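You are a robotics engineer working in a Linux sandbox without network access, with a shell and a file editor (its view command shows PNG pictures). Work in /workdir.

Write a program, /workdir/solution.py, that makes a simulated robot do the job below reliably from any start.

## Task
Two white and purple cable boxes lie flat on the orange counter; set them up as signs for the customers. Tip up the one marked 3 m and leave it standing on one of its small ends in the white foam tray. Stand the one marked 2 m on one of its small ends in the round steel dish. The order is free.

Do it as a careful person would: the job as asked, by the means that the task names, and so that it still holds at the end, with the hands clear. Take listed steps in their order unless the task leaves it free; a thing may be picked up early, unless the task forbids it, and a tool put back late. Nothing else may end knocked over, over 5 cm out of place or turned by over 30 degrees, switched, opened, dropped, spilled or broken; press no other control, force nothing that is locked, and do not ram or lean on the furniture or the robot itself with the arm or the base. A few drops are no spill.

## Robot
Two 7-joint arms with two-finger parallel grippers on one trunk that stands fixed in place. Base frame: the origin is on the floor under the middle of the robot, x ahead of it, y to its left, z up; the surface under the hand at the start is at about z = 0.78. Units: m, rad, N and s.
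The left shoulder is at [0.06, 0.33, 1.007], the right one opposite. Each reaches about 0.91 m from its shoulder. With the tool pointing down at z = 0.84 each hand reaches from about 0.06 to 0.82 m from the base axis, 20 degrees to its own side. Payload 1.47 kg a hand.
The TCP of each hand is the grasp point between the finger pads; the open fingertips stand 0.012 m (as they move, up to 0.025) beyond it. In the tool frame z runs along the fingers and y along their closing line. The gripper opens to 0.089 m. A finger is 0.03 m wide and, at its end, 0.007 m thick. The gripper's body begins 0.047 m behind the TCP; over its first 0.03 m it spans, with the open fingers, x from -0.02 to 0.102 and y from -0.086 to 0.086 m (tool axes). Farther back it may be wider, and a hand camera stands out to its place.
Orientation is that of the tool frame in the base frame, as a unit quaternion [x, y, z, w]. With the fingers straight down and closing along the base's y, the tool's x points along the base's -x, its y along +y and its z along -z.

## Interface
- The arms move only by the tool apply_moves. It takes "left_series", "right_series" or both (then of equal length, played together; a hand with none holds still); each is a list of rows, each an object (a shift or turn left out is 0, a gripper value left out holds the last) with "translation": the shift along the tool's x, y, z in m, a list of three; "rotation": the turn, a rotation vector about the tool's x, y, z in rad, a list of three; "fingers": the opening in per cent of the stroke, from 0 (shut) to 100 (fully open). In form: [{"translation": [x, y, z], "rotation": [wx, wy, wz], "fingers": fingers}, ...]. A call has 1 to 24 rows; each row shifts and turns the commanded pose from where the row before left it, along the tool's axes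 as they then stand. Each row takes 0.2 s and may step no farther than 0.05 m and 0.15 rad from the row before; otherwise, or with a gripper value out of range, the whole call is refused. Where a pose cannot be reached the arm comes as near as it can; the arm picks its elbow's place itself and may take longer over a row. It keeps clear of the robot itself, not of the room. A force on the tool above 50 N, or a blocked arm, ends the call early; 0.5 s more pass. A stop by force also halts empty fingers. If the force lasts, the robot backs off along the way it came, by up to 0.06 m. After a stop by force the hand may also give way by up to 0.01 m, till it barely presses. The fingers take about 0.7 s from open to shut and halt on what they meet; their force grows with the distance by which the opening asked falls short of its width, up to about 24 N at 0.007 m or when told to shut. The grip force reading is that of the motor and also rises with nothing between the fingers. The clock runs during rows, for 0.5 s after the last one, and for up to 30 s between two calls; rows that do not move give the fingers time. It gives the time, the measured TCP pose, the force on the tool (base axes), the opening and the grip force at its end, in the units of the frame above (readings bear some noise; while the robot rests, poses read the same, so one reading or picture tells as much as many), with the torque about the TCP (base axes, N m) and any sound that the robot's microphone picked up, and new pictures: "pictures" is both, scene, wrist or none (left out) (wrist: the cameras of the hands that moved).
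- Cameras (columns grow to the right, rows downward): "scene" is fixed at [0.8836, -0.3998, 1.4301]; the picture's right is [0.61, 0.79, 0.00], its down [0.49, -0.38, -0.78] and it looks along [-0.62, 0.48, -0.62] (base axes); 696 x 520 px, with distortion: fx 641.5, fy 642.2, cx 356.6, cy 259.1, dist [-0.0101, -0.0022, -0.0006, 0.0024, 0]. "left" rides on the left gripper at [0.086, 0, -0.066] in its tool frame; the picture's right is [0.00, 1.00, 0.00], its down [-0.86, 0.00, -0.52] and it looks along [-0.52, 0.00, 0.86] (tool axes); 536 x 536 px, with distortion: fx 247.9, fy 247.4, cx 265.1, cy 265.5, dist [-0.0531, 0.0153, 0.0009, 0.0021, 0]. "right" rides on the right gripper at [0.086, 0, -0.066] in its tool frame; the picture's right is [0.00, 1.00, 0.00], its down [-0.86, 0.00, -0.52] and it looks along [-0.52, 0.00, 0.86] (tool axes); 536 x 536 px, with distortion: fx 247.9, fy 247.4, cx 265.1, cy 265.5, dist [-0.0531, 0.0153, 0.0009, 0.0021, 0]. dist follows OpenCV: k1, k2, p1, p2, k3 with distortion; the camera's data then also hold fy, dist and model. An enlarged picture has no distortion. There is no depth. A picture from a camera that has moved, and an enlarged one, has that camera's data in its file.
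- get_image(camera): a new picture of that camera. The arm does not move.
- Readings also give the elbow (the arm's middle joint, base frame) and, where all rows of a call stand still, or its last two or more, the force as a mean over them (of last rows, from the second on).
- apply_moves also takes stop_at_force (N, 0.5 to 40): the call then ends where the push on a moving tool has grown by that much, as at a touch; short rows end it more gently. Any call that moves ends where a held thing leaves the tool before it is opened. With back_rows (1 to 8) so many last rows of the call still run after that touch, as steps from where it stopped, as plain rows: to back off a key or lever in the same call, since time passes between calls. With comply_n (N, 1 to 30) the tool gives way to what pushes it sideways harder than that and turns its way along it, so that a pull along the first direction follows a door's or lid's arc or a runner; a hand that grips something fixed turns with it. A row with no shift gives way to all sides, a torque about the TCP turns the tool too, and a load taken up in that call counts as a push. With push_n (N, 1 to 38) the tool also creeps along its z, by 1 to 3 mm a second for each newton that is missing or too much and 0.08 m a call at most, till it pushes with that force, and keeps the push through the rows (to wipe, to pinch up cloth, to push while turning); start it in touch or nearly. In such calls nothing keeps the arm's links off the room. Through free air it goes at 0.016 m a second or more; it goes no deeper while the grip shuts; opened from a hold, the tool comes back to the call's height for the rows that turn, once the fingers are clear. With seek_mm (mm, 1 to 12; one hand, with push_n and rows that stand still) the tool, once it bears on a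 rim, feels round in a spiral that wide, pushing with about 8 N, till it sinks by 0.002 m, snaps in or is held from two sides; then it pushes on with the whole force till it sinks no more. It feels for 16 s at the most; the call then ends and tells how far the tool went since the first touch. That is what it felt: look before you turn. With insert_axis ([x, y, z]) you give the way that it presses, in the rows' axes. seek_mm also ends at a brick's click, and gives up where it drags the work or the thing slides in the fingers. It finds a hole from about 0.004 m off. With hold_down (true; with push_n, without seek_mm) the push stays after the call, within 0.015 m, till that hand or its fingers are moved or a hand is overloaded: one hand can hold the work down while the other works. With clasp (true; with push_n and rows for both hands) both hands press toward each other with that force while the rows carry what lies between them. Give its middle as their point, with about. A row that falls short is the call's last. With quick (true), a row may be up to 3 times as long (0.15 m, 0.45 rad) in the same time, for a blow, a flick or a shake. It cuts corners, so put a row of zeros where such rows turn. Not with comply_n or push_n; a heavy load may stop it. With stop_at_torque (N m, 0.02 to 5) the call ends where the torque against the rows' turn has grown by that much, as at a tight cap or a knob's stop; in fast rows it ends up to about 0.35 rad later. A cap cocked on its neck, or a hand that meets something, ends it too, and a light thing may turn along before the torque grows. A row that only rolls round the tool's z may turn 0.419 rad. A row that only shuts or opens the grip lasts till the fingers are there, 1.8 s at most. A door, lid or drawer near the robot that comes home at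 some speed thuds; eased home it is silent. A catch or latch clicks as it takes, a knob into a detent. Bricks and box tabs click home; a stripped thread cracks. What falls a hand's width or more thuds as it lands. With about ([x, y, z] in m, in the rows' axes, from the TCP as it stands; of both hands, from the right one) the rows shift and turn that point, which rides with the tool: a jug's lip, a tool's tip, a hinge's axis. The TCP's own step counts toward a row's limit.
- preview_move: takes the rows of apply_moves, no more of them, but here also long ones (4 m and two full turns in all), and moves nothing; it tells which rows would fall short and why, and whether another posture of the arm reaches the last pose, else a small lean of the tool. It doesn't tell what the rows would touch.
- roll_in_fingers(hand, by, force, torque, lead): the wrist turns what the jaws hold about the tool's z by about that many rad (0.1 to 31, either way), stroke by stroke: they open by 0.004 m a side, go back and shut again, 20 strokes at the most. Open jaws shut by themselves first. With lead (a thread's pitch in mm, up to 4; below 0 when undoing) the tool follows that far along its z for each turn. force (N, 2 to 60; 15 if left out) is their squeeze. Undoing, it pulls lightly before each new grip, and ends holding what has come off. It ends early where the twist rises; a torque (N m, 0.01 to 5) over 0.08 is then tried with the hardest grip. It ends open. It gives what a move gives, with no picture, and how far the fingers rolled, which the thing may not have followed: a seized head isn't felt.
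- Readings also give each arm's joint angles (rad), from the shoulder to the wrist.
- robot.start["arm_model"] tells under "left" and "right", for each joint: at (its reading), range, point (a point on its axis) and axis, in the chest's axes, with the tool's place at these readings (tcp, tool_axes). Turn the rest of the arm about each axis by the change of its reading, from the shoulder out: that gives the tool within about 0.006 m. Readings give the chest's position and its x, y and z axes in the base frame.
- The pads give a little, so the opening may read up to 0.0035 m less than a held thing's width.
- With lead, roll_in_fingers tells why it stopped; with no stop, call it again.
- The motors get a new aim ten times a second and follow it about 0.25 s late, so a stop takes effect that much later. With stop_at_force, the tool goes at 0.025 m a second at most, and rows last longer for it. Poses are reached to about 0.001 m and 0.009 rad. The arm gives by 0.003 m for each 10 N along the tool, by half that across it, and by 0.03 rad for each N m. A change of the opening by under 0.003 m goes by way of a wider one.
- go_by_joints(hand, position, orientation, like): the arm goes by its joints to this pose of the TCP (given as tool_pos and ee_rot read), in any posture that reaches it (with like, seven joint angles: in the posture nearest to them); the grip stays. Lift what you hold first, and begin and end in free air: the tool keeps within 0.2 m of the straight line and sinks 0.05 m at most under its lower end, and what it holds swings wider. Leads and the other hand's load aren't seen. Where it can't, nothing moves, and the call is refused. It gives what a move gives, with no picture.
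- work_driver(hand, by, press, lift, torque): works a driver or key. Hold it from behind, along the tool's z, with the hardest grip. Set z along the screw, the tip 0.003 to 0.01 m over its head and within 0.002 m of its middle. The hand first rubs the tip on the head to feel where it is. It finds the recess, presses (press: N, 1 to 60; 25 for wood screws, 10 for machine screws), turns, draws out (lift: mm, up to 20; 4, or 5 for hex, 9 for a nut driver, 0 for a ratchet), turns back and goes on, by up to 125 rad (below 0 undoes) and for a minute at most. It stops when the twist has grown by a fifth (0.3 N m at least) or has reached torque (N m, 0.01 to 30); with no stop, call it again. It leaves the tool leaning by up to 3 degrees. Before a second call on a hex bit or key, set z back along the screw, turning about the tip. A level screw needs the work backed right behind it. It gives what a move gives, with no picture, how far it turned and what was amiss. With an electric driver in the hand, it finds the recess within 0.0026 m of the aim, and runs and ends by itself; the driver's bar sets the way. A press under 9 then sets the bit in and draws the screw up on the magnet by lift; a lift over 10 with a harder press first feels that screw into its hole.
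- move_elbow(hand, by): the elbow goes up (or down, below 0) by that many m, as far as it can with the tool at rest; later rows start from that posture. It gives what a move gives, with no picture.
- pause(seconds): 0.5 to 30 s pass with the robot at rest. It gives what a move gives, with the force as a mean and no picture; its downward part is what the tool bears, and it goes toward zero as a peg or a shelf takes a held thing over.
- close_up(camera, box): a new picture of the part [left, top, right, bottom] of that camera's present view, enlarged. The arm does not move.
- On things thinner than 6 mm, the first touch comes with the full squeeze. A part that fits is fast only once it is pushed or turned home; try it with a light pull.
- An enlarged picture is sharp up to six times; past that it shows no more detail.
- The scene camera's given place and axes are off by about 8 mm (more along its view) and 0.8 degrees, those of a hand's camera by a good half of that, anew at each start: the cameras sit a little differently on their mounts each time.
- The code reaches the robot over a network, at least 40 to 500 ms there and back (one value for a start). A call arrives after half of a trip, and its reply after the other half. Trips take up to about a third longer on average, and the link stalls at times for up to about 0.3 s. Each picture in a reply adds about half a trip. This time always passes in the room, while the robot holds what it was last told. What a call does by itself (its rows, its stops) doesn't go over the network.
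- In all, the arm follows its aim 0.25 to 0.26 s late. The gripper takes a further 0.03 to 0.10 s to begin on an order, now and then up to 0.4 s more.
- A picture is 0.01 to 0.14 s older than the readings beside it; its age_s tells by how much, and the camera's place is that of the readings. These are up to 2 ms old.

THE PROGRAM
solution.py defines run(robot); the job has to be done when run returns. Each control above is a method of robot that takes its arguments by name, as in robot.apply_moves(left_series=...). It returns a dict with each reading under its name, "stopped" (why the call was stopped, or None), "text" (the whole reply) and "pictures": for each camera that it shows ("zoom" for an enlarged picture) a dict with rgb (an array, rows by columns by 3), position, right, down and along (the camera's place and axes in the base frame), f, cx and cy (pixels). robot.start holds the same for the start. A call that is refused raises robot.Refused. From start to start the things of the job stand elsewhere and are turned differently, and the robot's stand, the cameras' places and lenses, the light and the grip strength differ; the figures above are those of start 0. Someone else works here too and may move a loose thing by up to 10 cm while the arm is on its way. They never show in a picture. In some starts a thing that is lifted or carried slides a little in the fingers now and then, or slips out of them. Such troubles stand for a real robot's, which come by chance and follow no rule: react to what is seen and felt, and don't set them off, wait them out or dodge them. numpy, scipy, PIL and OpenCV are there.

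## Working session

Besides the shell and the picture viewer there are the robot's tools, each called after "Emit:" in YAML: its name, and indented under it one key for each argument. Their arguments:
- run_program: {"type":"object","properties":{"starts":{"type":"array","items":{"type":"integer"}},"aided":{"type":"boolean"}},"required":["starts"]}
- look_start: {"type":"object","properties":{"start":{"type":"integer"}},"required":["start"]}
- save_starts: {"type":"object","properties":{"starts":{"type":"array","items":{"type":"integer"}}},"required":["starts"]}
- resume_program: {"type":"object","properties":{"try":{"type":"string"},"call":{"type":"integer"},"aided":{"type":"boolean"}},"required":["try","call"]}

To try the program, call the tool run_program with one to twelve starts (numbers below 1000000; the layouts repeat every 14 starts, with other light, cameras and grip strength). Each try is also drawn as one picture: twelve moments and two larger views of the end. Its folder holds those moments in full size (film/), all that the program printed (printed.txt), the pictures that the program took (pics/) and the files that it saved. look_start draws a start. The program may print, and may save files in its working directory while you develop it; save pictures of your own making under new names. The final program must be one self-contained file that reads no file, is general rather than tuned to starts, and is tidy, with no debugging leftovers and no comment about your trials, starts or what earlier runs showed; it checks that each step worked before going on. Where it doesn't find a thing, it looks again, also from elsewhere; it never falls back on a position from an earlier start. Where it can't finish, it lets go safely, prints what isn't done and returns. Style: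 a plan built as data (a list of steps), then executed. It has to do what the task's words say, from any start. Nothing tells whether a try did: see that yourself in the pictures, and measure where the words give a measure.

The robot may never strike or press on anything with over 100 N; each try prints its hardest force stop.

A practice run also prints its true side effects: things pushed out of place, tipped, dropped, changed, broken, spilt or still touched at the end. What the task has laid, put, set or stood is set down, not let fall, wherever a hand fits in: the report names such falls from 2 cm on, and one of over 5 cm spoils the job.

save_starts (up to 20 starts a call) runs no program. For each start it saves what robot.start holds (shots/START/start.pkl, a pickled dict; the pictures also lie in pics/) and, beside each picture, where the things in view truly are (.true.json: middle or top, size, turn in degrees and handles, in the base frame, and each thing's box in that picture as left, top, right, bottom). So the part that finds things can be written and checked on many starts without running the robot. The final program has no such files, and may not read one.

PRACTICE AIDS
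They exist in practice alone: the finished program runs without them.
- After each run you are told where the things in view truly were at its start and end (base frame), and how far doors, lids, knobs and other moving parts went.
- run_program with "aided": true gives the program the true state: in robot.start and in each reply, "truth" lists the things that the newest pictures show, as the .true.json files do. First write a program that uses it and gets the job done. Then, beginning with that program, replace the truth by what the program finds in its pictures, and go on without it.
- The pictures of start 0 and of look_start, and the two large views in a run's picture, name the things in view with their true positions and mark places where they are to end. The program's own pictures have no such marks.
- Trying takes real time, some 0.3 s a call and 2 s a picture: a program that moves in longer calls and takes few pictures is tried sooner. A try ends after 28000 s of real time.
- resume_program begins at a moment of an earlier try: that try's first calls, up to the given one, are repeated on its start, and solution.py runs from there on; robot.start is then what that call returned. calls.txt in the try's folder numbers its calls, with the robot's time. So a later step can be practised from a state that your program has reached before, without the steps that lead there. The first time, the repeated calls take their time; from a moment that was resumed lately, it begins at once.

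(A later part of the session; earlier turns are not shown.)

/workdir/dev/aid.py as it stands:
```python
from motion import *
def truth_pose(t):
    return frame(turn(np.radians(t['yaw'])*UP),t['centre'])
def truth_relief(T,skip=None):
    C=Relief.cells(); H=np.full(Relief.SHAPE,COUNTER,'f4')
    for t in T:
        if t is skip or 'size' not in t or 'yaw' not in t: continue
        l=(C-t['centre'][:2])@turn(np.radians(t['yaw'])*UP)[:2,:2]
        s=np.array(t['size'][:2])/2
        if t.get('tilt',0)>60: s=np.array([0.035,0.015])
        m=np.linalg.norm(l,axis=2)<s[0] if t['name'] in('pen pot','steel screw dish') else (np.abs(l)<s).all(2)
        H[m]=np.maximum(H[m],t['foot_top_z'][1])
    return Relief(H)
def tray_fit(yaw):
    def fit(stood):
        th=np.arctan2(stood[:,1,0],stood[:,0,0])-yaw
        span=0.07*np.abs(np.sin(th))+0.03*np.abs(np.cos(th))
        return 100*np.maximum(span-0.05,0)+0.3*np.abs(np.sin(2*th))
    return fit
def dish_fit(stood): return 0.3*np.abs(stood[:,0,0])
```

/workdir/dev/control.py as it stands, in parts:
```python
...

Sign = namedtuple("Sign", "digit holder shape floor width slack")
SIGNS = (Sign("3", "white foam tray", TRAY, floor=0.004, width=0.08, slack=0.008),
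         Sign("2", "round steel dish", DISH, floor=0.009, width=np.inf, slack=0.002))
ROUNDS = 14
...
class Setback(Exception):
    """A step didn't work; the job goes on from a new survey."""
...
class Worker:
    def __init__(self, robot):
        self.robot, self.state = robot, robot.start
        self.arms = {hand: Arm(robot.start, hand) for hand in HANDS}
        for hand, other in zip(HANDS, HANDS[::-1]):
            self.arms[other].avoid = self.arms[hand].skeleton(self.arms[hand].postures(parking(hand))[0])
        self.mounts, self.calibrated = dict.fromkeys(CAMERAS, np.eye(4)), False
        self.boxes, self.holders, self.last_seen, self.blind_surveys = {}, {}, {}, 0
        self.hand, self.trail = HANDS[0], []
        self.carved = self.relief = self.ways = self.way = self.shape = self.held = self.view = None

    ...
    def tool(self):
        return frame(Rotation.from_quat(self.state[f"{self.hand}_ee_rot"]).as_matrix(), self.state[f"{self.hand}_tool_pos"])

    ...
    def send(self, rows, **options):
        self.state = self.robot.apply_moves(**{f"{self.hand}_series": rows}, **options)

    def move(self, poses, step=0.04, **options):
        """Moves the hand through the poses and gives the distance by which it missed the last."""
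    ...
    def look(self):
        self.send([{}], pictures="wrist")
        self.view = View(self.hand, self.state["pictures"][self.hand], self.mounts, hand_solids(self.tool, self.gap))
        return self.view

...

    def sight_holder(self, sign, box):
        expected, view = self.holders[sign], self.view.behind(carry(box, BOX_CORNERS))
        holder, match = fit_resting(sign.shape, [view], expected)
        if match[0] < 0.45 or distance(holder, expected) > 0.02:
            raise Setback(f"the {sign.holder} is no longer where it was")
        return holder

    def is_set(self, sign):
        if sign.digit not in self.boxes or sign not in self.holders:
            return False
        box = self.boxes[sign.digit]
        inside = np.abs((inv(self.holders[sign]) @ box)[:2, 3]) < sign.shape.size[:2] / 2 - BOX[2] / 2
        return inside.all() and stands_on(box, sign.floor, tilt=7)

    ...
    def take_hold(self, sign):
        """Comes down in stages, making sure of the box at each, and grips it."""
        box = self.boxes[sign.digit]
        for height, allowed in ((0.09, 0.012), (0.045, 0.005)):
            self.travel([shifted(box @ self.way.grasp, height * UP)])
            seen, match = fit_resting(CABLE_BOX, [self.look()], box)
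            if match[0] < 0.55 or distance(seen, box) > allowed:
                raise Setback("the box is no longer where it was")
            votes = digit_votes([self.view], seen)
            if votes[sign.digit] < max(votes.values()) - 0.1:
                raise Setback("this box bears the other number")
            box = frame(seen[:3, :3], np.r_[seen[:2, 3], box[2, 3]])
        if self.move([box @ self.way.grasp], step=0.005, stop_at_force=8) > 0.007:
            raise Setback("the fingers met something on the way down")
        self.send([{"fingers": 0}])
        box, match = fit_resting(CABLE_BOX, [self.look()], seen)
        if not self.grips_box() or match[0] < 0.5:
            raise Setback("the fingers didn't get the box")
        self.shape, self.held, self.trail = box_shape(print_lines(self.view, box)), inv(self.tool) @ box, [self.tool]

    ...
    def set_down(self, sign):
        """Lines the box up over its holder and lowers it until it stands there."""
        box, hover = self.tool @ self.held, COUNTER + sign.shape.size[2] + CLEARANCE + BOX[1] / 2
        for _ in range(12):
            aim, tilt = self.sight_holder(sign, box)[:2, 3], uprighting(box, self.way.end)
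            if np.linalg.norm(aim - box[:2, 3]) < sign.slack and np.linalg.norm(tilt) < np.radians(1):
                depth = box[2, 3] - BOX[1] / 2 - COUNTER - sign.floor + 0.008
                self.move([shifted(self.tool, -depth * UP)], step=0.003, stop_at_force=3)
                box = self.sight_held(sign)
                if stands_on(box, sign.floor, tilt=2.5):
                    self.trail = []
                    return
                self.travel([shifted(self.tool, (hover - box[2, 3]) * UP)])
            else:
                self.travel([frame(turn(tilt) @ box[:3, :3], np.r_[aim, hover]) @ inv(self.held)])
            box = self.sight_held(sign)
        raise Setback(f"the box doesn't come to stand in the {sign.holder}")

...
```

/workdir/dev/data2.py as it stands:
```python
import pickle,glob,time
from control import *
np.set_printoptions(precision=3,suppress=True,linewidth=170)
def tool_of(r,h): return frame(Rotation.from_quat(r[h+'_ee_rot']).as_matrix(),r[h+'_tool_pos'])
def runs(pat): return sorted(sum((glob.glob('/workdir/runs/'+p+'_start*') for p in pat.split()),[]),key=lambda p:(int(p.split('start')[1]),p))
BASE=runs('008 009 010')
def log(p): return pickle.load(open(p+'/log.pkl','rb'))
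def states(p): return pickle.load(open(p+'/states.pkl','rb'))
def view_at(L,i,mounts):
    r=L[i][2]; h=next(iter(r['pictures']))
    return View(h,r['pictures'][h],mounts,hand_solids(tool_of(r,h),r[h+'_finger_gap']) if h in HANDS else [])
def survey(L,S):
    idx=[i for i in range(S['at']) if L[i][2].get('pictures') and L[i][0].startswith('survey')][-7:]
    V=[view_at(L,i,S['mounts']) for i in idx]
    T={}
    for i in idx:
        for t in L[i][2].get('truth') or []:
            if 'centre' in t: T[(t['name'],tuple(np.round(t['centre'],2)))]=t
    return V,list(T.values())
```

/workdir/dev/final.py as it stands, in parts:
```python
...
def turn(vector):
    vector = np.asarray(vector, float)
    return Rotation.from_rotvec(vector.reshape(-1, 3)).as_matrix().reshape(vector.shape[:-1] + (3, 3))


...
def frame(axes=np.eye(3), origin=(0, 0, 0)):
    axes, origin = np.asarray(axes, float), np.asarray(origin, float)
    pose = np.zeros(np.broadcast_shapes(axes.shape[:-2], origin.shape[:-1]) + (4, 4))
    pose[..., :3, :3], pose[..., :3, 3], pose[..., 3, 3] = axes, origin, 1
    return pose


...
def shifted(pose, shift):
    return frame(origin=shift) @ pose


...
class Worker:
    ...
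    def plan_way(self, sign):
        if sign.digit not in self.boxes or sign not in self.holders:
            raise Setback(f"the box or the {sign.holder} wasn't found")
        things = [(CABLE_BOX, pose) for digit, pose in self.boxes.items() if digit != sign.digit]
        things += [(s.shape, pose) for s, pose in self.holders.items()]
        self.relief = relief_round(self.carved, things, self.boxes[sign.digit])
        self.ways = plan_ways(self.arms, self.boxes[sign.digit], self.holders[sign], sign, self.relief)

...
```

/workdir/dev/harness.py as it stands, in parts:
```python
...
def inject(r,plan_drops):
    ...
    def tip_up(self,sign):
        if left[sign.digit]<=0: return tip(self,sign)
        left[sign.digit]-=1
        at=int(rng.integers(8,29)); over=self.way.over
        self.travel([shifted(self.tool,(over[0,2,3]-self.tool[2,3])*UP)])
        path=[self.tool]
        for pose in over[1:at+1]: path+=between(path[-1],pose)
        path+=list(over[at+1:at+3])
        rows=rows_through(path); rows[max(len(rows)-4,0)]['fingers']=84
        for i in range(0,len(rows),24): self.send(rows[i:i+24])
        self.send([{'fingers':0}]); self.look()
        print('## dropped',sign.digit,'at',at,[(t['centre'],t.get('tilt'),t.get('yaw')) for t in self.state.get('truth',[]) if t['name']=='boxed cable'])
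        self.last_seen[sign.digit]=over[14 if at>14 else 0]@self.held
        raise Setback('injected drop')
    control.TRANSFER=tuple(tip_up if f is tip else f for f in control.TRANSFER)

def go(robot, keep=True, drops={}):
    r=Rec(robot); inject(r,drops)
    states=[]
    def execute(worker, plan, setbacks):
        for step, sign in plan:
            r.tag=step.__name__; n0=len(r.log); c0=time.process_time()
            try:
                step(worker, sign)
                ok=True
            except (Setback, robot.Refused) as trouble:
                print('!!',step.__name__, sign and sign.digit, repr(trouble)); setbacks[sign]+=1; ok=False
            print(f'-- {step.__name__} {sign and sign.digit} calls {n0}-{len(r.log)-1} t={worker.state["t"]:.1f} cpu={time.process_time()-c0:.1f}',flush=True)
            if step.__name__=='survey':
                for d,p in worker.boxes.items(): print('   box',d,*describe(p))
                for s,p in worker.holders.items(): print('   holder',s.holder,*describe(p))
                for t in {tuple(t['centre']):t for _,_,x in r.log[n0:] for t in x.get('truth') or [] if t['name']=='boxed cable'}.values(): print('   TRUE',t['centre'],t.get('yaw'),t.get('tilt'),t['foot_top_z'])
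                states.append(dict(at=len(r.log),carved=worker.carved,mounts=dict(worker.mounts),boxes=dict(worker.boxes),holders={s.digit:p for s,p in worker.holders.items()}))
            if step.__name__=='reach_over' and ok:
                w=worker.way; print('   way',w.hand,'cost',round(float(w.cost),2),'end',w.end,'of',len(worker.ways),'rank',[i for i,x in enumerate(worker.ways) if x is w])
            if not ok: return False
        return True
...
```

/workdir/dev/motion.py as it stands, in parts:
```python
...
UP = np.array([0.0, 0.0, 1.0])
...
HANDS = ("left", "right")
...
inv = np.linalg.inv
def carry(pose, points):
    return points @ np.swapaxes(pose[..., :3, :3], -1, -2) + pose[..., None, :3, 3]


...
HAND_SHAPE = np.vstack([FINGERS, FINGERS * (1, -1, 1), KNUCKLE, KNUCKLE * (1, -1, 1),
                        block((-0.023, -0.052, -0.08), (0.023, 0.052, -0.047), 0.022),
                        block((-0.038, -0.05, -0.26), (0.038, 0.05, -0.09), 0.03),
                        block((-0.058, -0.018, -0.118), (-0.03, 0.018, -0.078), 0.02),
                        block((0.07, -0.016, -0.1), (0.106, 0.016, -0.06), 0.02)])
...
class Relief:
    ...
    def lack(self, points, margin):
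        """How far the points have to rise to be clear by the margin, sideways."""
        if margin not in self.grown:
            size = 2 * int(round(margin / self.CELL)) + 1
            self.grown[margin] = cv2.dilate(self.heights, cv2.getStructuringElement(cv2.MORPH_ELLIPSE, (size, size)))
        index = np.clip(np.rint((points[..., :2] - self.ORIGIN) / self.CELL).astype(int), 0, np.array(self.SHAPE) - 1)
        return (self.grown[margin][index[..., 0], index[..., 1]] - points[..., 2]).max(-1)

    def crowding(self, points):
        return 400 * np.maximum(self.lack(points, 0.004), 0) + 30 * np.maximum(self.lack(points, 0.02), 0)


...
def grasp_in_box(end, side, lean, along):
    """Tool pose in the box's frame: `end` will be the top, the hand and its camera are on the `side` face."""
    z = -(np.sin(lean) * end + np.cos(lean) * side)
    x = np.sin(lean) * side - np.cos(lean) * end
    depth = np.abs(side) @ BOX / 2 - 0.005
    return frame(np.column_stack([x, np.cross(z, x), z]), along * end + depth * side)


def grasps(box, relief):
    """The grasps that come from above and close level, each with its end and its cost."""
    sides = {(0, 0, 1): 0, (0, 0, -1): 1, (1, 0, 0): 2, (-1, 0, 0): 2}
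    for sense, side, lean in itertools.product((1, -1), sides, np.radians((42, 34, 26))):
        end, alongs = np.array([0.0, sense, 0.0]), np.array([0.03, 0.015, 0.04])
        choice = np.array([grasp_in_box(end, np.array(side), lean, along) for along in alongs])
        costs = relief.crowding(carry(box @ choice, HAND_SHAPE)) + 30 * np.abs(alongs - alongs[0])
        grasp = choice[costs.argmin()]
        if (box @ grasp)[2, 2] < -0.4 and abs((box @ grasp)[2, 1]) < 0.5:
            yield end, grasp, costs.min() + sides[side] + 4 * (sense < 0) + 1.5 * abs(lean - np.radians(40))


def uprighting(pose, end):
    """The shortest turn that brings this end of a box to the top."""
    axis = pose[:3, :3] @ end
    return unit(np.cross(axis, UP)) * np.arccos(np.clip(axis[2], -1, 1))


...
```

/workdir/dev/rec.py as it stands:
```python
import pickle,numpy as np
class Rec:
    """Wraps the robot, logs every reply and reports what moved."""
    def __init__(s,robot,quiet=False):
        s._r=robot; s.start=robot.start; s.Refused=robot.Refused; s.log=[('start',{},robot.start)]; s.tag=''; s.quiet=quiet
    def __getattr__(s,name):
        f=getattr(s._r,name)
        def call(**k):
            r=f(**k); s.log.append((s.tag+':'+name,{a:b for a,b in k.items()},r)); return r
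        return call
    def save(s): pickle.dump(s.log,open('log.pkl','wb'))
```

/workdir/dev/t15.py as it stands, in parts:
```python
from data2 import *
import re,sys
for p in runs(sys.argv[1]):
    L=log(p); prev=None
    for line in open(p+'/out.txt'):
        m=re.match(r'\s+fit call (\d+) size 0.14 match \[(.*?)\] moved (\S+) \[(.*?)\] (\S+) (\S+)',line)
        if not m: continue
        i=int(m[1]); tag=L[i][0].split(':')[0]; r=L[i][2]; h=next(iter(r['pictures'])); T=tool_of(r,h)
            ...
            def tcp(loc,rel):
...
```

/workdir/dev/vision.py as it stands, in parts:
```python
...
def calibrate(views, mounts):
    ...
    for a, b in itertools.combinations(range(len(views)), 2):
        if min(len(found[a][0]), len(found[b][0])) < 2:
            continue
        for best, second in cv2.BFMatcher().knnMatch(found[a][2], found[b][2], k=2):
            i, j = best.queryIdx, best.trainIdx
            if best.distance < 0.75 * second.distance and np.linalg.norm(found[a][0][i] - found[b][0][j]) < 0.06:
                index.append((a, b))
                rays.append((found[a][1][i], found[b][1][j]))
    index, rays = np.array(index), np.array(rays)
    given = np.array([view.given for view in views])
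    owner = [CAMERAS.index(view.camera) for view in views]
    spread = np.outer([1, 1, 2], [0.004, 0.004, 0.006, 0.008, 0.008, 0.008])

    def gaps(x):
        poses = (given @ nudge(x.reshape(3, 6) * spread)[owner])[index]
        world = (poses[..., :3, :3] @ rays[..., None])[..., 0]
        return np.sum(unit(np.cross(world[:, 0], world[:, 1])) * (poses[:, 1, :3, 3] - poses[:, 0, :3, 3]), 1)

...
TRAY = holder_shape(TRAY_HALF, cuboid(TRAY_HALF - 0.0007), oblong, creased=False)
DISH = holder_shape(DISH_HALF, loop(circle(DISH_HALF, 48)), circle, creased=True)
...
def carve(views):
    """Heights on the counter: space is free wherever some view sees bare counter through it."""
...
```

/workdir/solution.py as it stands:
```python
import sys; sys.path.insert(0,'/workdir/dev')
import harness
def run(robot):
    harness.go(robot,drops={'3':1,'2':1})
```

```bash
cd /workdir; python3 - <<'EOF'
s=open('dev/motion.py').read()
old=s[s.index('def grasps(box, relief):'):s.index('def uprighting(')]
new='''def grasps(box, relief):
    """The grasps that come from above and close level, each with its end and its cost; balanced ones cost least."""
    sides = {(0, 0, 1): 0, (0, 0, -1): 1, (1, 0, 0): 2, (-1, 0, 0): 2}
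    for sense, side, lean, along in itertools.product((1, -1), sides, np.radians((42, 34, 26)), (0.003, 0.018, 0.035)):
        end = np.array([0.0, sense, 0.0])
        grasp = grasp_in_box(end, np.array(side), lean, along)
        if (box @ grasp)[2, 2] < -0.4 and abs((box @ grasp)[2, 1]) < 0.5:
            cost = sides[side] + 4 * (sense < 0) + 1.5 * abs(lean - np.radians(40)) + 60 * along
            yield end, grasp, cost + relief.crowding(carry(box @ grasp, HAND_SHAPE))


'''
open('dev/motion.py','w').write(s.replace(old,new))
s=open('dev/harness.py').read()
s=s.replace("'end',w.end,","'end',w.end[1],'tcp',w.grasp[:3,3].round(3).tolist(),'lean',round(float(np.degrees(np.arcsin(abs(w.grasp[1,2]))))),")
open('dev/harness.py','w').write(s)
EOF
cat > dev/t16.py <<'EOF'
from data2 import *
from aid import truth_relief
for p in BASE:
    L=log(p); SS=states(p); W=Worker(type('R',(),{'start':L[0][2]}))
    out=p[-7:]
    for sign,S in ((SIGNS[0],SS[0]),(SIGNS[1],SS[-2])):
        V,T=survey(L,S)
        W.boxes=S['boxes']; W.holders={s:S['holders'][s.digit] for s in SIGNS}; W.carved=carve(V)
        t=time.time(); W.plan_way(sign); w=W.ways[0]
        true=truth_relief(T,min([x for x in T if x['name']=='boxed cable'],key=lambda x:np.linalg.norm(np.array(x['centre'])-W.boxes[sign.digit][:3,3])))
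        lk=lambda P,m: -true.lack(carry(P,HAND_SHAPE),m).max()*1000
        out+=f" | {w.hand[0]} c={w.cost:.1f} e={w.end[1]:+.0f} a={abs(w.grasp[1,3])*1000:.0f} l={np.degrees(np.arcsin(abs(w.grasp[1,2]))):.0f} n={len(W.ways)} {time.time()-t:.0f}s clr grasp {lk(w.down[-1],0.004):.0f} set {lk(w.up[0],0.004):.0f}/{lk(w.up[0],0.02):.0f} top {w.over[:,2,3].max():.2f}"
    print(out,flush=True)
EOF
cd dev; python3 t16.py
```

```text
_start0 | l c=3.1 e=+1 a=3 l=42 n=1278 6s clr grasp 4 set 38/22 top 0.91 | r c=1.8 e=+1 a=3 l=42 n=1861 7s clr grasp 4 set 36/27 top 0.91
_start1 | l c=3.1 e=+1 a=3 l=34 n=704 4s clr grasp 5 set 23/23 top 0.90 | l c=1.9 e=+1 a=3 l=34 n=1231 4s clr grasp 6 set 28/28 top 0.90
_start2 | r c=5.3 e=+1 a=18 l=34 n=156 4s clr grasp 5 set 38/38 top 0.92 | r c=2.0 e=+1 a=3 l=42 n=617 5s clr grasp 5 set 36/36 top 0.91
_start3 | r c=2.6 e=+1 a=3 l=42 n=459 3s clr grasp 5 set 26/17 top 0.90 | l c=1.8 e=+1 a=3 l=42 n=2000 7s clr grasp 4 set 36/36 top 0.91
_start4 | r c=2.9 e=+1 a=3 l=42 n=1021 5s clr grasp 4 set 38/38 top 0.91 | l c=2.1 e=+1 a=3 l=34 n=1192 5s clr grasp 5 set 28/28 top 0.90
_start5 | l c=4.0 e=+1 a=3 l=42 n=814 4s clr grasp 4 set 37/37 top 0.90 | l c=1.8 e=+1 a=3 l=34 n=1570 6s clr grasp 4 set 28/28 top 0.90
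_start6 | l c=3.4 e=+1 a=3 l=34 n=684 3s clr grasp 5 set 23/20 top 0.91 | l c=1.8 e=+1 a=3 l=42 n=1643 5s clr grasp 5 set 36/36 top 0.91
_start7 | r c=2.8 e=+1 a=3 l=42 n=1151 4s clr grasp 4 set 38/38 top 0.91 | r c=1.9 e=+1 a=3 l=42 n=1769 6s clr grasp 4 set 36/36 top 0.90
_start8 | r c=3.3 e=+1 a=3 l=42 n=654 3s clr grasp 5 set 26/8 top 0.92 | l c=1.8 e=+1 a=3 l=42 n=1802 6s clr grasp 4 set 36/36 top 0.91
_start9 | r c=2.6 e=+1 a=3 l=42 n=644 4s clr grasp 5 set 38/38 top 0.90 | l c=1.8 e=+1 a=3 l=42 n=1388 5s clr grasp 5 set 36/36 top 0.90
start10 | r c=8.0 e=+1 a=18 l=42 n=130 2s clr grasp 5 set 44/44 top 0.97 | r c=1.9 e=+1 a=3 l=42 n=792 5s clr grasp 5 set 36/36 top 0.90
start11 | r c=2.8 e=+1 a=3 l=42 n=1233 6s clr grasp 4 set 38/38 top 0.91 | r c=1.8 e=+1 a=3 l=42 n=774 6s clr grasp 4 set 36/36 top 0.91
start12 | l c=3.3 e=+1 a=3 l=34 n=1142 3s clr grasp 4 set 23/23 top 0.90 | r c=2.3 e=+1 a=3 l=42 n=2251 6s clr grasp 4 set 36/36 top 0.90
start13 | l c=3.6 e=+1 a=3 l=42 n=1223 4s clr grasp 5 set 38/38 top 0.92 | l c=1.9 e=+1 a=3 l=42 n=1989 6s clr grasp 5 set 36/36 top 0.91
```

```bash
cd /workdir; cp dev/solution_dev.py solution.py; cat solution.py
```

```text
import sys; sys.path.insert(0,'/workdir/dev')
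import harness
def run(robot):
    harness.go(robot)
```

Emit:
run_program:
  starts: [2,3,6,8,10,13,14]
  aided: true

```text
start 2: the program ran to its end; ended at 453 s after 180 calls; force stops 0; side effects: none; picture: runs/012_start2/film.png
truly, at the start (base frame, m): boxed cable middle [0.439, -0.236, 0.795], turned 110.0 degrees; foam screen tray middle [0.679, 0.131, 0.787], turned -96.0 degrees; boxed cable middle [0.474, -0.044, 0.795], turned 162.0 degrees; steel screw dish middle [0.449, 0.266, 0.792], turned 53.0 degrees; phone middle [0.665, -0.065, 0.784], turned 162.0 degrees; boxed screen guard middle [0.632, -0.345, 0.795], turned -173.0 degrees; phone middle [0.625, -0.35, 0.784], turned 176.0 degrees; stretched pink rubber band middle [0.74, -0.28, 0.787]; pink rubber band middle [0.777, -0.187, 0.781]; rubber-banded phone middle [0.756, -0.286, 0.787], turned -21.0 degrees; stretched green rubber band middle [0.752, -0.298, 0.788]; stretched green rubber band middle [0.772, -0.246, 0.787]; green rubber band middle [0.784, -0.176, 0.784]; pen pot middle [0.65, 0.33, 0.829], turned 90.0 degrees; orange rubber band middle [0.787, -0.145, 0.781]; stretched pink rubber band middle [0.732, -0.349, 0.789]
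truly, at the end (base frame, m): boxed cable middle [0.679, 0.132, 0.854], turned -96.0 degrees; foam screen tray middle [0.679, 0.132, 0.787], turned -96.0 degrees; boxed cable middle [0.449, 0.269, 0.859], turned -52.0 degrees; steel screw dish middle [0.448, 0.267, 0.792], turned 53.0 degrees; new phone screen middle [0.44, 0.6, 0.781], turned 90.0 degrees
truly, parts that move: tweezers spring leg turns from 0 (shut) to 3 (open) degrees: -0 at the start, -0 to -0 on the way, -0 at the end; glue remover rod turns from 0 (shut) to 360 (open) degrees: 0 at the start, 0 to 0 on the way, 0 at the end
!! tip_up 2 Setback('stopped in row 10 (right hand): the held thing left the tool; the commanded pose is now the measured one')
!! take_hold 2 Setback('the box is no longer where it was')
!! tip_up 2 Setback('the box has slid to the fingertips')
Both boxes stand in their places.

start 3: the program ran to its end; ended at 209 s after 92 calls; force stops 0; side effects: none; picture: runs/012_start3/film.png
truly, at the start (base frame, m): boxed cable middle [0.517, -0.157, 0.795], turned 144.0 degrees; foam screen tray middle [0.66, 0.1, 0.787], turned 84.0 degrees; boxed cable middle [0.445, 0.064, 0.795], turned 92.0 degrees; steel screw dish middle [0.389, 0.189, 0.792], turned 95.0 degrees; pen pot middle [0.65, 0.28, 0.829], turned 90.0 degrees; new phone screen middle [0.44, 0.55, 0.781], turned 90.0 degrees; opening pick middle [0.748, 0.21, 0.78], turned 110.0 degrees; phone middle [0.665, -0.115, 0.784], turned 162.0 degrees; opening pick middle [0.757, 0.169, 0.78], turned -120.0 degrees; alcohol bottle cap middle [0.84, 0.214, 0.898], turned -110.0 degrees
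truly, at the end (base frame, m): boxed cable middle [0.661, 0.104, 0.854], turned -96.0 degrees; foam screen tray middle [0.659, 0.101, 0.787], turned 84.0 degrees; boxed cable middle [0.389, 0.19, 0.859], turned 43.0 degrees; steel screw dish middle [0.39, 0.19, 0.792], turned 95.0 degrees
truly, parts that move: tweezers spring leg turns from 0 (shut) to 3 (open) degrees: -0 at the start, -0 to -0 on the way, -0 at the end; glue remover rod turns from 0 (shut) to 360 (open) degrees: 0 at the start, 0 to 0 on the way, 0 at the end
Both boxes stand in their places.

start 6: the program ran to its end; ended at 342 s after 145 calls; force stops 0; side effects: none; picture: runs/012_start6/film.png
truly, at the start (base frame, m): boxed cable middle [0.378, -0.204, 0.795], turned 91.0 degrees; foam screen tray middle [0.61, 0.1, 0.787], turned 84.0 degrees; boxed cable middle [0.457, -0.055, 0.795], turned 89.0 degrees; steel screw dish middle [0.4, 0.147, 0.792], turned 163.0 degrees; pen pot middle [0.6, 0.28, 0.829], turned 90.0 degrees; phone middle [0.615, -0.115, 0.784], turned 162.0 degrees
truly, at the end (base frame, m): boxed cable middle [0.611, 0.101, 0.854], turned -96.0 degrees; foam screen tray middle [0.61, 0.1, 0.787], turned 84.0 degrees; boxed cable middle [0.4, 0.148, 0.859], turned 136.0 degrees; steel screw dish middle [0.4, 0.147, 0.792], turned 162.0 degrees; new phone screen middle [0.39, 0.55, 0.781], turned 90.0 degrees
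truly, parts that move: UV lamp start button slides from 0 (shut) to 2 (open) mm: -0 at the start, -0 to -0 on the way, -0 at the end; contact cleaner spray button slides from 0 (shut) to 2 (open) mm: -0 at the start, -0 to -0 on the way, -0 at the end; glue remover rod turns from 0 (shut) to 360 (open) degrees: 0 at the start, 0 to 0 on the way, 0 at the end; tweezers spring leg turns from 0 (shut) to 3 (open) degrees: -0 at the start, -0 to -0 on the way, -0 at the end
!! take_hold 3 Setback('the box is no longer where it was')
!! tip_up 3 Setback('stopped in row 7 (left hand): the held thing left the tool; the commanded pose is now the measured one')
Both boxes stand in their places.

start 8: the program ran to its end; ended at 252 s after 99 calls; force stops 0; side effects: none; picture: runs/012_start8/film.png
truly, at the start (base frame, m): boxed cable middle [0.471, -0.376, 0.795], turned -55.0 degrees; foam screen tray middle [0.66, 0.05, 0.787], turned 84.0 degrees; boxed cable middle [0.442, 0.033, 0.795], turned -68.0 degrees; steel screw dish middle [0.367, 0.169, 0.792], turned 153.0 degrees; pen pot middle [0.65, 0.23, 0.829], turned 90.0 degrees; phone middle [0.665, -0.165, 0.784], turned 162.0 degrees; new phone screen middle [0.44, 0.5, 0.781], turned 90.0 degrees; opening pick middle [0.748, 0.16, 0.78], turned 110.0 degrees; boxed screen guard middle [0.632, -0.445, 0.795], turned -173.0 degrees; opening pick middle [0.757, 0.119, 0.78], turned -120.0 degrees; phone middle [0.625, -0.45, 0.784], turned 176.0 degrees; alcohol bottle cap middle [0.84, 0.164, 0.898], turned -110.0 degrees; orange rubber band middle [0.787, -0.245, 0.781]; pink rubber band middle [0.777, -0.287, 0.781]
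truly, at the end (base frame, m): boxed cable middle [0.653, 0.057, 0.854], turned -96.0 degrees; foam screen tray middle [0.66, 0.051, 0.787], turned 84.0 degrees; boxed cable middle [0.367, 0.169, 0.861], turned -14.0 degrees; steel screw dish middle [0.366, 0.168, 0.792], turned 153.0 degrees
truly, parts that move: UV lamp start button slides from 0 (shut) to 2 (open) mm: -0 at the start, -0 to -0 on the way, -0 at the end; tweezers spring leg turns from 0 (shut) to 3 (open) degrees: -0 at the start, -0 to -0 on the way, -0 at the end; glue remover rod turns from 0 (shut) to 360 (open) degrees: 0 at the start, 0 to 0 on the way, 0 at the end
Both boxes stand in their places.

start 10: the program ran to its end; ended at 321 s after 118 calls; force stops 0; side effects: none; picture: runs/012_start10/film.png
truly, at the start (base frame, m): boxed cable middle [0.511, -0.159, 0.795], turned 130.0 degrees; foam screen tray middle [0.695, 0.104, 0.787], turned 8.0 degrees; boxed cable middle [0.469, 0.018, 0.795], turned -123.0 degrees; steel screw dish middle [0.388, 0.267, 0.792], turned 6.0 degrees; phone middle [0.665, -0.065, 0.784], turned 162.0 degrees; pen pot middle [0.65, 0.33, 0.829], turned 90.0 degrees; boxed screen guard middle [0.632, -0.345, 0.795], turned -173.0 degrees; phone middle [0.625, -0.35, 0.784], turned 176.0 degrees; stretched pink rubber band middle [0.74, -0.28, 0.787]; pink rubber band middle [0.777, -0.187, 0.781]; rubber-banded phone middle [0.756, -0.286, 0.787], turned -21.0 degrees; stretched green rubber band middle [0.752, -0.298, 0.788]; stretched green rubber band middle [0.772, -0.246, 0.787]; yellow rubber band middle [0.78, -0.203, 0.784]; green rubber band middle [0.784, -0.176, 0.784]; orange rubber band middle [0.787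, -0.145, 0.781]
truly, at the end (base frame, m): boxed cable middle [0.694, 0.105, 0.854], turned 23.0 degrees; foam screen tray middle [0.694, 0.104, 0.787], turned 7.0 degrees; boxed cable middle [0.387, 0.266, 0.859], turned -43.0 degrees; steel screw dish middle [0.387, 0.266, 0.792], turned 8.0 degrees; new phone screen middle [0.44, 0.6, 0.781], turned 90.0 degrees
truly, parts that move: tweezers spring leg turns from 0 (shut) to 3 (open) degrees: -0 at the start, -0 to -0 on the way, -0 at the end; glue remover rod turns from 0 (shut) to 360 (open) degrees: 0 at the start, 0 to 0 on the way, 0 at the end; glue remover power button slides from 0 (shut) to 2 (open) mm: -0 at the start, -0 to -0 on the way, -0 at the end; glue remover speed button slides from 0 (shut) to 2 (open) mm: -0 at the start, -0 to -0 on the way, -0 at the end
!! take_hold 3 Setback('the box is no longer where it was')
Both boxes stand in their places.

start 13: the program ran to its end; ended at 270 s after 115 calls; force stops 0; side effects: none; picture: runs/012_start13/film.png
truly, at the start (base frame, m): boxed cable middle [0.395, -0.265, 0.795], turned 44.0 degrees; foam screen tray middle [0.629, 0.068, 0.787], turned 6.0 degrees; boxed cable middle [0.401, 0.075, 0.795], turned 12.0 degrees; steel screw dish middle [0.452, 0.232, 0.792], turned 47.0 degrees; phone middle [0.615, -0.115, 0.784], turned 162.0 degrees; boxed screen guard middle [0.582, -0.395, 0.795], turned -173.0 degrees; phone middle [0.575, -0.4, 0.784], turned 176.0 degrees; pen pot middle [0.6, 0.28, 0.829], turned 90.0 degrees; yellow rubber band middle [0.72, -0.251, 0.786]; stretched pink rubber band middle [0.69, -0.33, 0.787]; pink rubber band middle [0.727, -0.237, 0.781]; green rubber band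 middle [0.734, -0.226, 0.784]; yellow rubber band middle [0.73, -0.253, 0.784]; orange rubber band middle [0.737, -0.195, 0.781]; stretched green rubber band middle [0.722, -0.296, 0.787]; rubber-banded phone middle [0.706, -0.336, 0.787], turned -21.0 degrees
truly, at the end (base frame, m): boxed cable middle [0.63, 0.069, 0.854], turned 171.0 degrees; foam screen tray middle [0.629, 0.069, 0.787], turned 6.0 degrees; boxed cable middle [0.452, 0.235, 0.86], turned 3.0 degrees; steel screw dish middle [0.452, 0.234, 0.792], turned 49.0 degrees; new phone screen middle [0.39, 0.55, 0.781], turned 90.0 degrees
truly, parts that move: UV lamp start button slides from 0 (shut) to 2 (open) mm: -0 at the start, -0 to -0 on the way, -0 at the end; glue remover rod turns from 0 (shut) to 360 (open) degrees: 0 at the start, 0 to 0 on the way, 0 at the end; tweezers spring leg turns from 0 (shut) to 3 (open) degrees: -0 at the start, -0 to -0 on the way, -0 at the end
!! take_hold 3 Setback('the box is no longer where it was')
Both boxes stand in their places.

start 14: the program ran to its end; ended at 344 s after 149 calls; force stops 0; side effects: none; picture: runs/012_start14/film.png
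truly, at the start (base frame, m): boxed cable middle [0.392, -0.186, 0.795], turned 55.0 degrees; foam screen tray middle [0.61, 0.1, 0.787], turned 84.0 degrees; boxed cable middle [0.408, -0.003, 0.795], turned 82.0 degrees; steel screw dish middle [0.436, 0.185, 0.792], turned 76.0 degrees; phone middle [0.615, -0.115, 0.784], turned 162.0 degrees; pen pot middle [0.6, 0.28, 0.829], turned 90.0 degrees; boxed screen guard middle [0.582, -0.395, 0.795], turned -173.0 degrees; phone middle [0.575, -0.4, 0.784], turned 176.0 degrees; stretched pink rubber band middle [0.69, -0.33, 0.787]; yellow rubber band middle [0.72, -0.251, 0.786]; pink rubber band middle [0.727, -0.237, 0.781]; rubber-banded phone middle [0.706, -0.336, 0.787], turned -21.0 degrees; stretched green rubber band middle [0.722, -0.296, 0.787]; stretched green rubber band middle [0.702, -0.348, 0.788]; green rubber band middle [0.734, -0.226, 0.784]; orange rubber band middle [0.737, -0.195, 0.781]
truly, at the end (base frame, m): boxed cable middle [0.611, 0.099, 0.854], turned -96.0 degrees; foam screen tray middle [0.61, 0.1, 0.787], turned 84.0 degrees; boxed cable middle [0.436, 0.184, 0.86], turned 31.0 degrees; steel screw dish middle [0.436, 0.185, 0.792], turned 76.0 degrees; new phone screen middle [0.39, 0.55, 0.781], turned 90.0 degrees
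truly, parts that move: UV lamp start button slides from 0 (shut) to 2 (open) mm: -0 at the start, -0 to -0 on the way, -0 at the end; contact cleaner spray button slides from 0 (shut) to 2 (open) mm: -0 at the start, -0 to -0 on the way, -0 at the end; glue remover rod turns from 0 (shut) to 360 (open) degrees: 0 at the start, 0 to 0 on the way, 0 at the end; tweezers spring leg turns from 0 (shut) to 3 (open) degrees: -0 at the start, -0 to -0 on the way, -0 at the end
!! take_hold 3 Setback('the box is no longer where it was')
!! tip_up 3 Setback('the box has slid to the fingertips')
Both boxes stand in their places.
```

```bash
cd /workdir/dev; python3 t15.py 012; cd ..; for s in 2 14; do grep -B4 -A1 "fingertips" runs/012_start$s/out.txt; done; echo; grep -A12 "tip_up 3" runs/012_start8/out.txt | head -20; echo;  grep -h "size 0.09" runs/012_start*/out.txt | awk '{print $7,$8,$9,$10,$11}' | sort | head -12
```

```text
/012_start2 31 tip_up tilt 0->50 centre 9 mm pitch 5 [-2. 21.] [-9. 28.] grip 28.1 dt 6.1
/012_start2 37 set_down tilt 90->89 centre 5 mm pitch -1 [-10.  28.] [-8. 33.] grip 27.9 dt 6.2
/012_start2 67 tip_up tilt 0->3 centre 8 mm pitch 3 [-9.  4.] [-18.   4.] grip 28.2 dt 2.5
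/012_start2 121 tip_up tilt 0->8 centre 14 mm pitch 8 [-10.   4.] [-24.   2.] grip 28.1 dt 2.5
/012_start2 153 tip_up tilt 0->3 centre 4 mm pitch 2 [-11.   2.] [-14.   2.] grip 28.3 dt 2.6
/012_start2 155 tip_up tilt 3->39 centre 5 mm pitch -9 [-14.   2.] [-18.   7.] grip 28.0 dt 5.4
/012_start2 68 tip_up:apply_moves SLIP OUT stopped in row 10 (r
/012_start3 33 tip_up tilt 44->88 centre 6 mm pitch -1 [-11.   6.] [-13.  11.] grip 28.0 dt 5.0
/012_start6 118 tip_up tilt 0->2 centre 4 mm pitch 2 [-9.  4.] [-13.   4.] grip 28.0 dt 1.9
/012_start6 52 tip_up:apply_moves SLIP OUT stopped in row 7 (le
/012_start8 33 tip_up tilt 0->42 centre 6 mm pitch -4 [-9.  3.] [-14.   7.] grip 27.6 dt 8.9
/012_start8 36 tip_up tilt 42->83 centre 8 mm pitch -4 [-14.   7.] [-15.  16.] grip 28.2 dt 9.1
/012_start8 74 tip_up tilt 0->39 centre 11 mm pitch -6 [-8.  5.] [-17.  11.] grip 27.0 dt 5.6
012_start13 54 tip_up tilt 0->40 centre 13 mm pitch -5 [-8.  5.] [-18.  13.] grip 20.8 dt 5.1
012_start13 56 tip_up tilt 40->83 centre 8 mm pitch -2 [-18.  13.] [-19.  21.] grip 20.8 dt 4.9
012_start14 52 tip_up tilt 0->5 centre 14 mm pitch 5 [-11.   5.] [-25.   5.] grip 28.0 dt 2.1
012_start14 90 tip_up tilt 45->90 centre 6 mm pitch 0 [-11.   5.] [-11.  10.] grip 27.6 dt 8.2
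012_start14 124 tip_up tilt 0->35 centre 22 mm pitch -10 [-11.   3.] [-28.  17.] grip 28.6 dt 4.9
      fit call 116 size 0.14 match [0.85 0.91] moved 0.5 [0.518, 0.0196, 0.7946] 177.5 0.1
      fit call 119 size 0.14 match [0.79 0.88] moved 0.4 [0.5183, 0.0195, 0.7943] 177.6 0.1
-- take_hold 2 calls 113-119 t=303.1 cpu=0.6
      fit call 121 size 0.14 match [0.87 0.88] moved 14.0 [0.5189, 0.0193, 0.8103] 177.1 8.4
!! tip_up 2 Setback('the box has slid to the fingertips')
-- tip_up 2 calls 120-121 t=305.6 cpu=0.6
      fit call 47 size 0.14 match [0.85 0.87] moved 1.4 [0.4627, -0.1403, 0.7929] 57.8 0.1
      fit call 50 size 0.14 match [0.8  0.85] moved 0.4 [0.4631, -0.1404, 0.7929] 57.6 0.0
-- take_hold 3 calls 44-50 t=119.7 cpu=0.7
      fit call 52 size 0.14 match [0.82 0.86] moved 13.9 [0.4634, -0.1411, 0.8343] 57.9 5.2
!! tip_up 3 Setback('the box has slid to the fingertips')
-- tip_up 3 calls 51-52 t=121.8 cpu=0.6

-- tip_up 3 calls 29-36 t=95.8 cpu=1.9
      fit call 36 size 0.09 match [0.75 0.93] moved 4.1 [0.6605, 0.0532, 0.785] -95.8 0.2
      fit call 38 size 0.14 match [0.77 0.86] moved 0.4 [0.6609, 0.0526, 0.8887] -96.0 90.1
      fit call 38 size 0.09 match [0.78 0.92] moved 13.4 [0.6536, 0.0564, 0.7782] -95.8 0.2
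      fit call 40 size 0.14 match [0.77 0.84] moved 0.4 [0.6537, 0.056, 0.8889] -96.0 90.1
      fit call 40 size 0.09 match [0.74 0.91] moved 4.2 [0.6604, 0.0531, 0.7849] -96.3 0.1
      fit call 42 size 0.14 match [0.79 0.85] moved 0.3 [0.6527, 0.0575, 0.8548] -96.0 90.1
-- set_down 3 calls 37-42 t=107.7 cpu=2.6
-- let_go 3 calls 43-44 t=111.0 cpu=0.0
-- clear_hands 3 calls 45-46 t=116.7 cpu=0.0
-- survey 3 calls 47-61 t=149.9 cpu=13.4
   box 2 [0.4419, 0.0335, 0.7951] -68.1 0.0
   box 3 [0.6529, 0.0576, 0.8543] -95.6 90.1

[0.68 0.93] moved 5.6 [0.7001,
[0.69 0.94] moved 5.3 [0.6279,
[0.71 0.92] moved 4.6 [0.6607,
[0.74 0.88] moved 0.4 [0.6301,
[0.74 0.91] moved 4.2 [0.6604,
[0.75 0.93] moved 4.1 [0.6605,
[0.77 0.85] moved 2.2 [0.4486,
[0.78 0.81] moved 4.1 [0.3861,
[0.78 0.86] moved 2.1 [0.4007,
[0.78 0.87] moved 2.0 [0.4003,
[0.78 0.92] moved 13.4 [0.6536,
[0.79 0.77] moved 3.5 [0.3901,
```

```bash
cd /workdir; python3 - <<'EOF'
s=open('dev/control.py').read()
s=s.replace('''Sign = namedtuple("Sign", "digit holder shape floor width slack")
SIGNS = (Sign("3", "white foam tray", TRAY, floor=0.004, width=0.08, slack=0.008),
         Sign("2", "round steel dish", DISH, floor=0.009, width=np.inf, slack=0.002))''','''Sign = namedtuple("Sign", "digit holder shape floor width snug")
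SIGNS = (Sign("3", "white foam tray", TRAY, floor=0.004, width=0.08, snug=False),
         Sign("2", "round steel dish", DISH, floor=0.009, width=np.inf, snug=True))''')
s=s.replace('''    def sight_holder(self, sign, box):
''','''    def sight_holder(self, sign, box):
        """Checks that the holder is still there and gives its pose; a snug one is taken from this closer view."""
''')
s=s.replace('''no longer where it was")
        return holder
''','''no longer where it was")
        return holder if sign.snug else expected
''')
s=s.replace("< sign.slack and","< (0.002 if sign.snug else 0.005) and")
s=s.replace('''        if sign.digit not in self.boxes or sign not in self.holders:
            return False
''','''        if sign not in self.placed or sign.digit not in self.boxes or sign not in self.holders:
            return False
''')
s=s.replace("        self.hand, self.trail = HANDS[0], []\n","        self.hand, self.trail, self.placed = HANDS[0], [], set()\n")
s=s.replace('''                    self.trail = []
                    return''','''                    self.trail = []
                    self.placed.add(sign)
                    return''')
s=s.replace('''        self.send([{"fingers": 0}])
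        box, match''','''        self.placed.discard(sign)
        self.send([{"fingers": 0}])
        box, match''')
open('dev/control.py','w').write(s)
s=open('dev/vision.py').read()
s=s.replace('''    index, rays = np.array(index), np.array(rays)
''','''    if not index:
        return 0
    index, rays = np.array(index), np.array(rays)
''')
open('dev/vision.py','w').write(s)
s=open('dev/harness.py').read()
s=s.replace('''        left[sign.digit]-=1
''','''        left[sign.digit]-=1
        if plan_drops.get('modes'):
            mode=plan_drops['modes'][(int(os.getcwd().split('start')[-1])+(sign.digit=='2'))%len(plan_drops['modes'])]
            start=(self.tool@self.held)[:3,3].copy(); tip(self,sign); box=self.tool@self.held
            if mode in('upright','over'):
                self.move([shifted(self.tool,0.02*UP)])
                self.move([shifted(self.tool,(start-box[:3,3])*(0.8,0.8,0))]); box=self.tool@self.held
                self.move([shifted(self.tool,(0.875-box[2,3])*UP)]); box=self.tool@self.held
            if mode in('over','knock'):
                self.move([frame(box[:3,:3]@turn([np.radians(22)*self.way.end[1],0,0]),box[:3,3])@inv(self.held)])
            if mode=='rim':
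                self.move([shifted(self.tool,box[:3,0]*0.022+box[:3,2]*0.012)])
            self.send([{'fingers':100},{},{},{}]); self.look()
            print('## dropped',mode,sign.digit,[(t['centre'],t.get('tilt'),t.get('yaw')) for t in self.state.get('truth',[]) if t['name']=='boxed cable'])
            raise Setback('injected drop')
''')
open('dev/harness.py','w').write(s)
EOF
cat > solution.py <<'EOF'
import sys; sys.path.insert(0,'/workdir/dev')
import harness
def run(robot):
    harness.go(robot,drops={'3':1,'2':1,'modes':['hover','over','upright','rim']})
EOF
python3 -c "
import sys; sys.path.insert(0,'/workdir/dev'); import harness"
```

```text
(no output)
```

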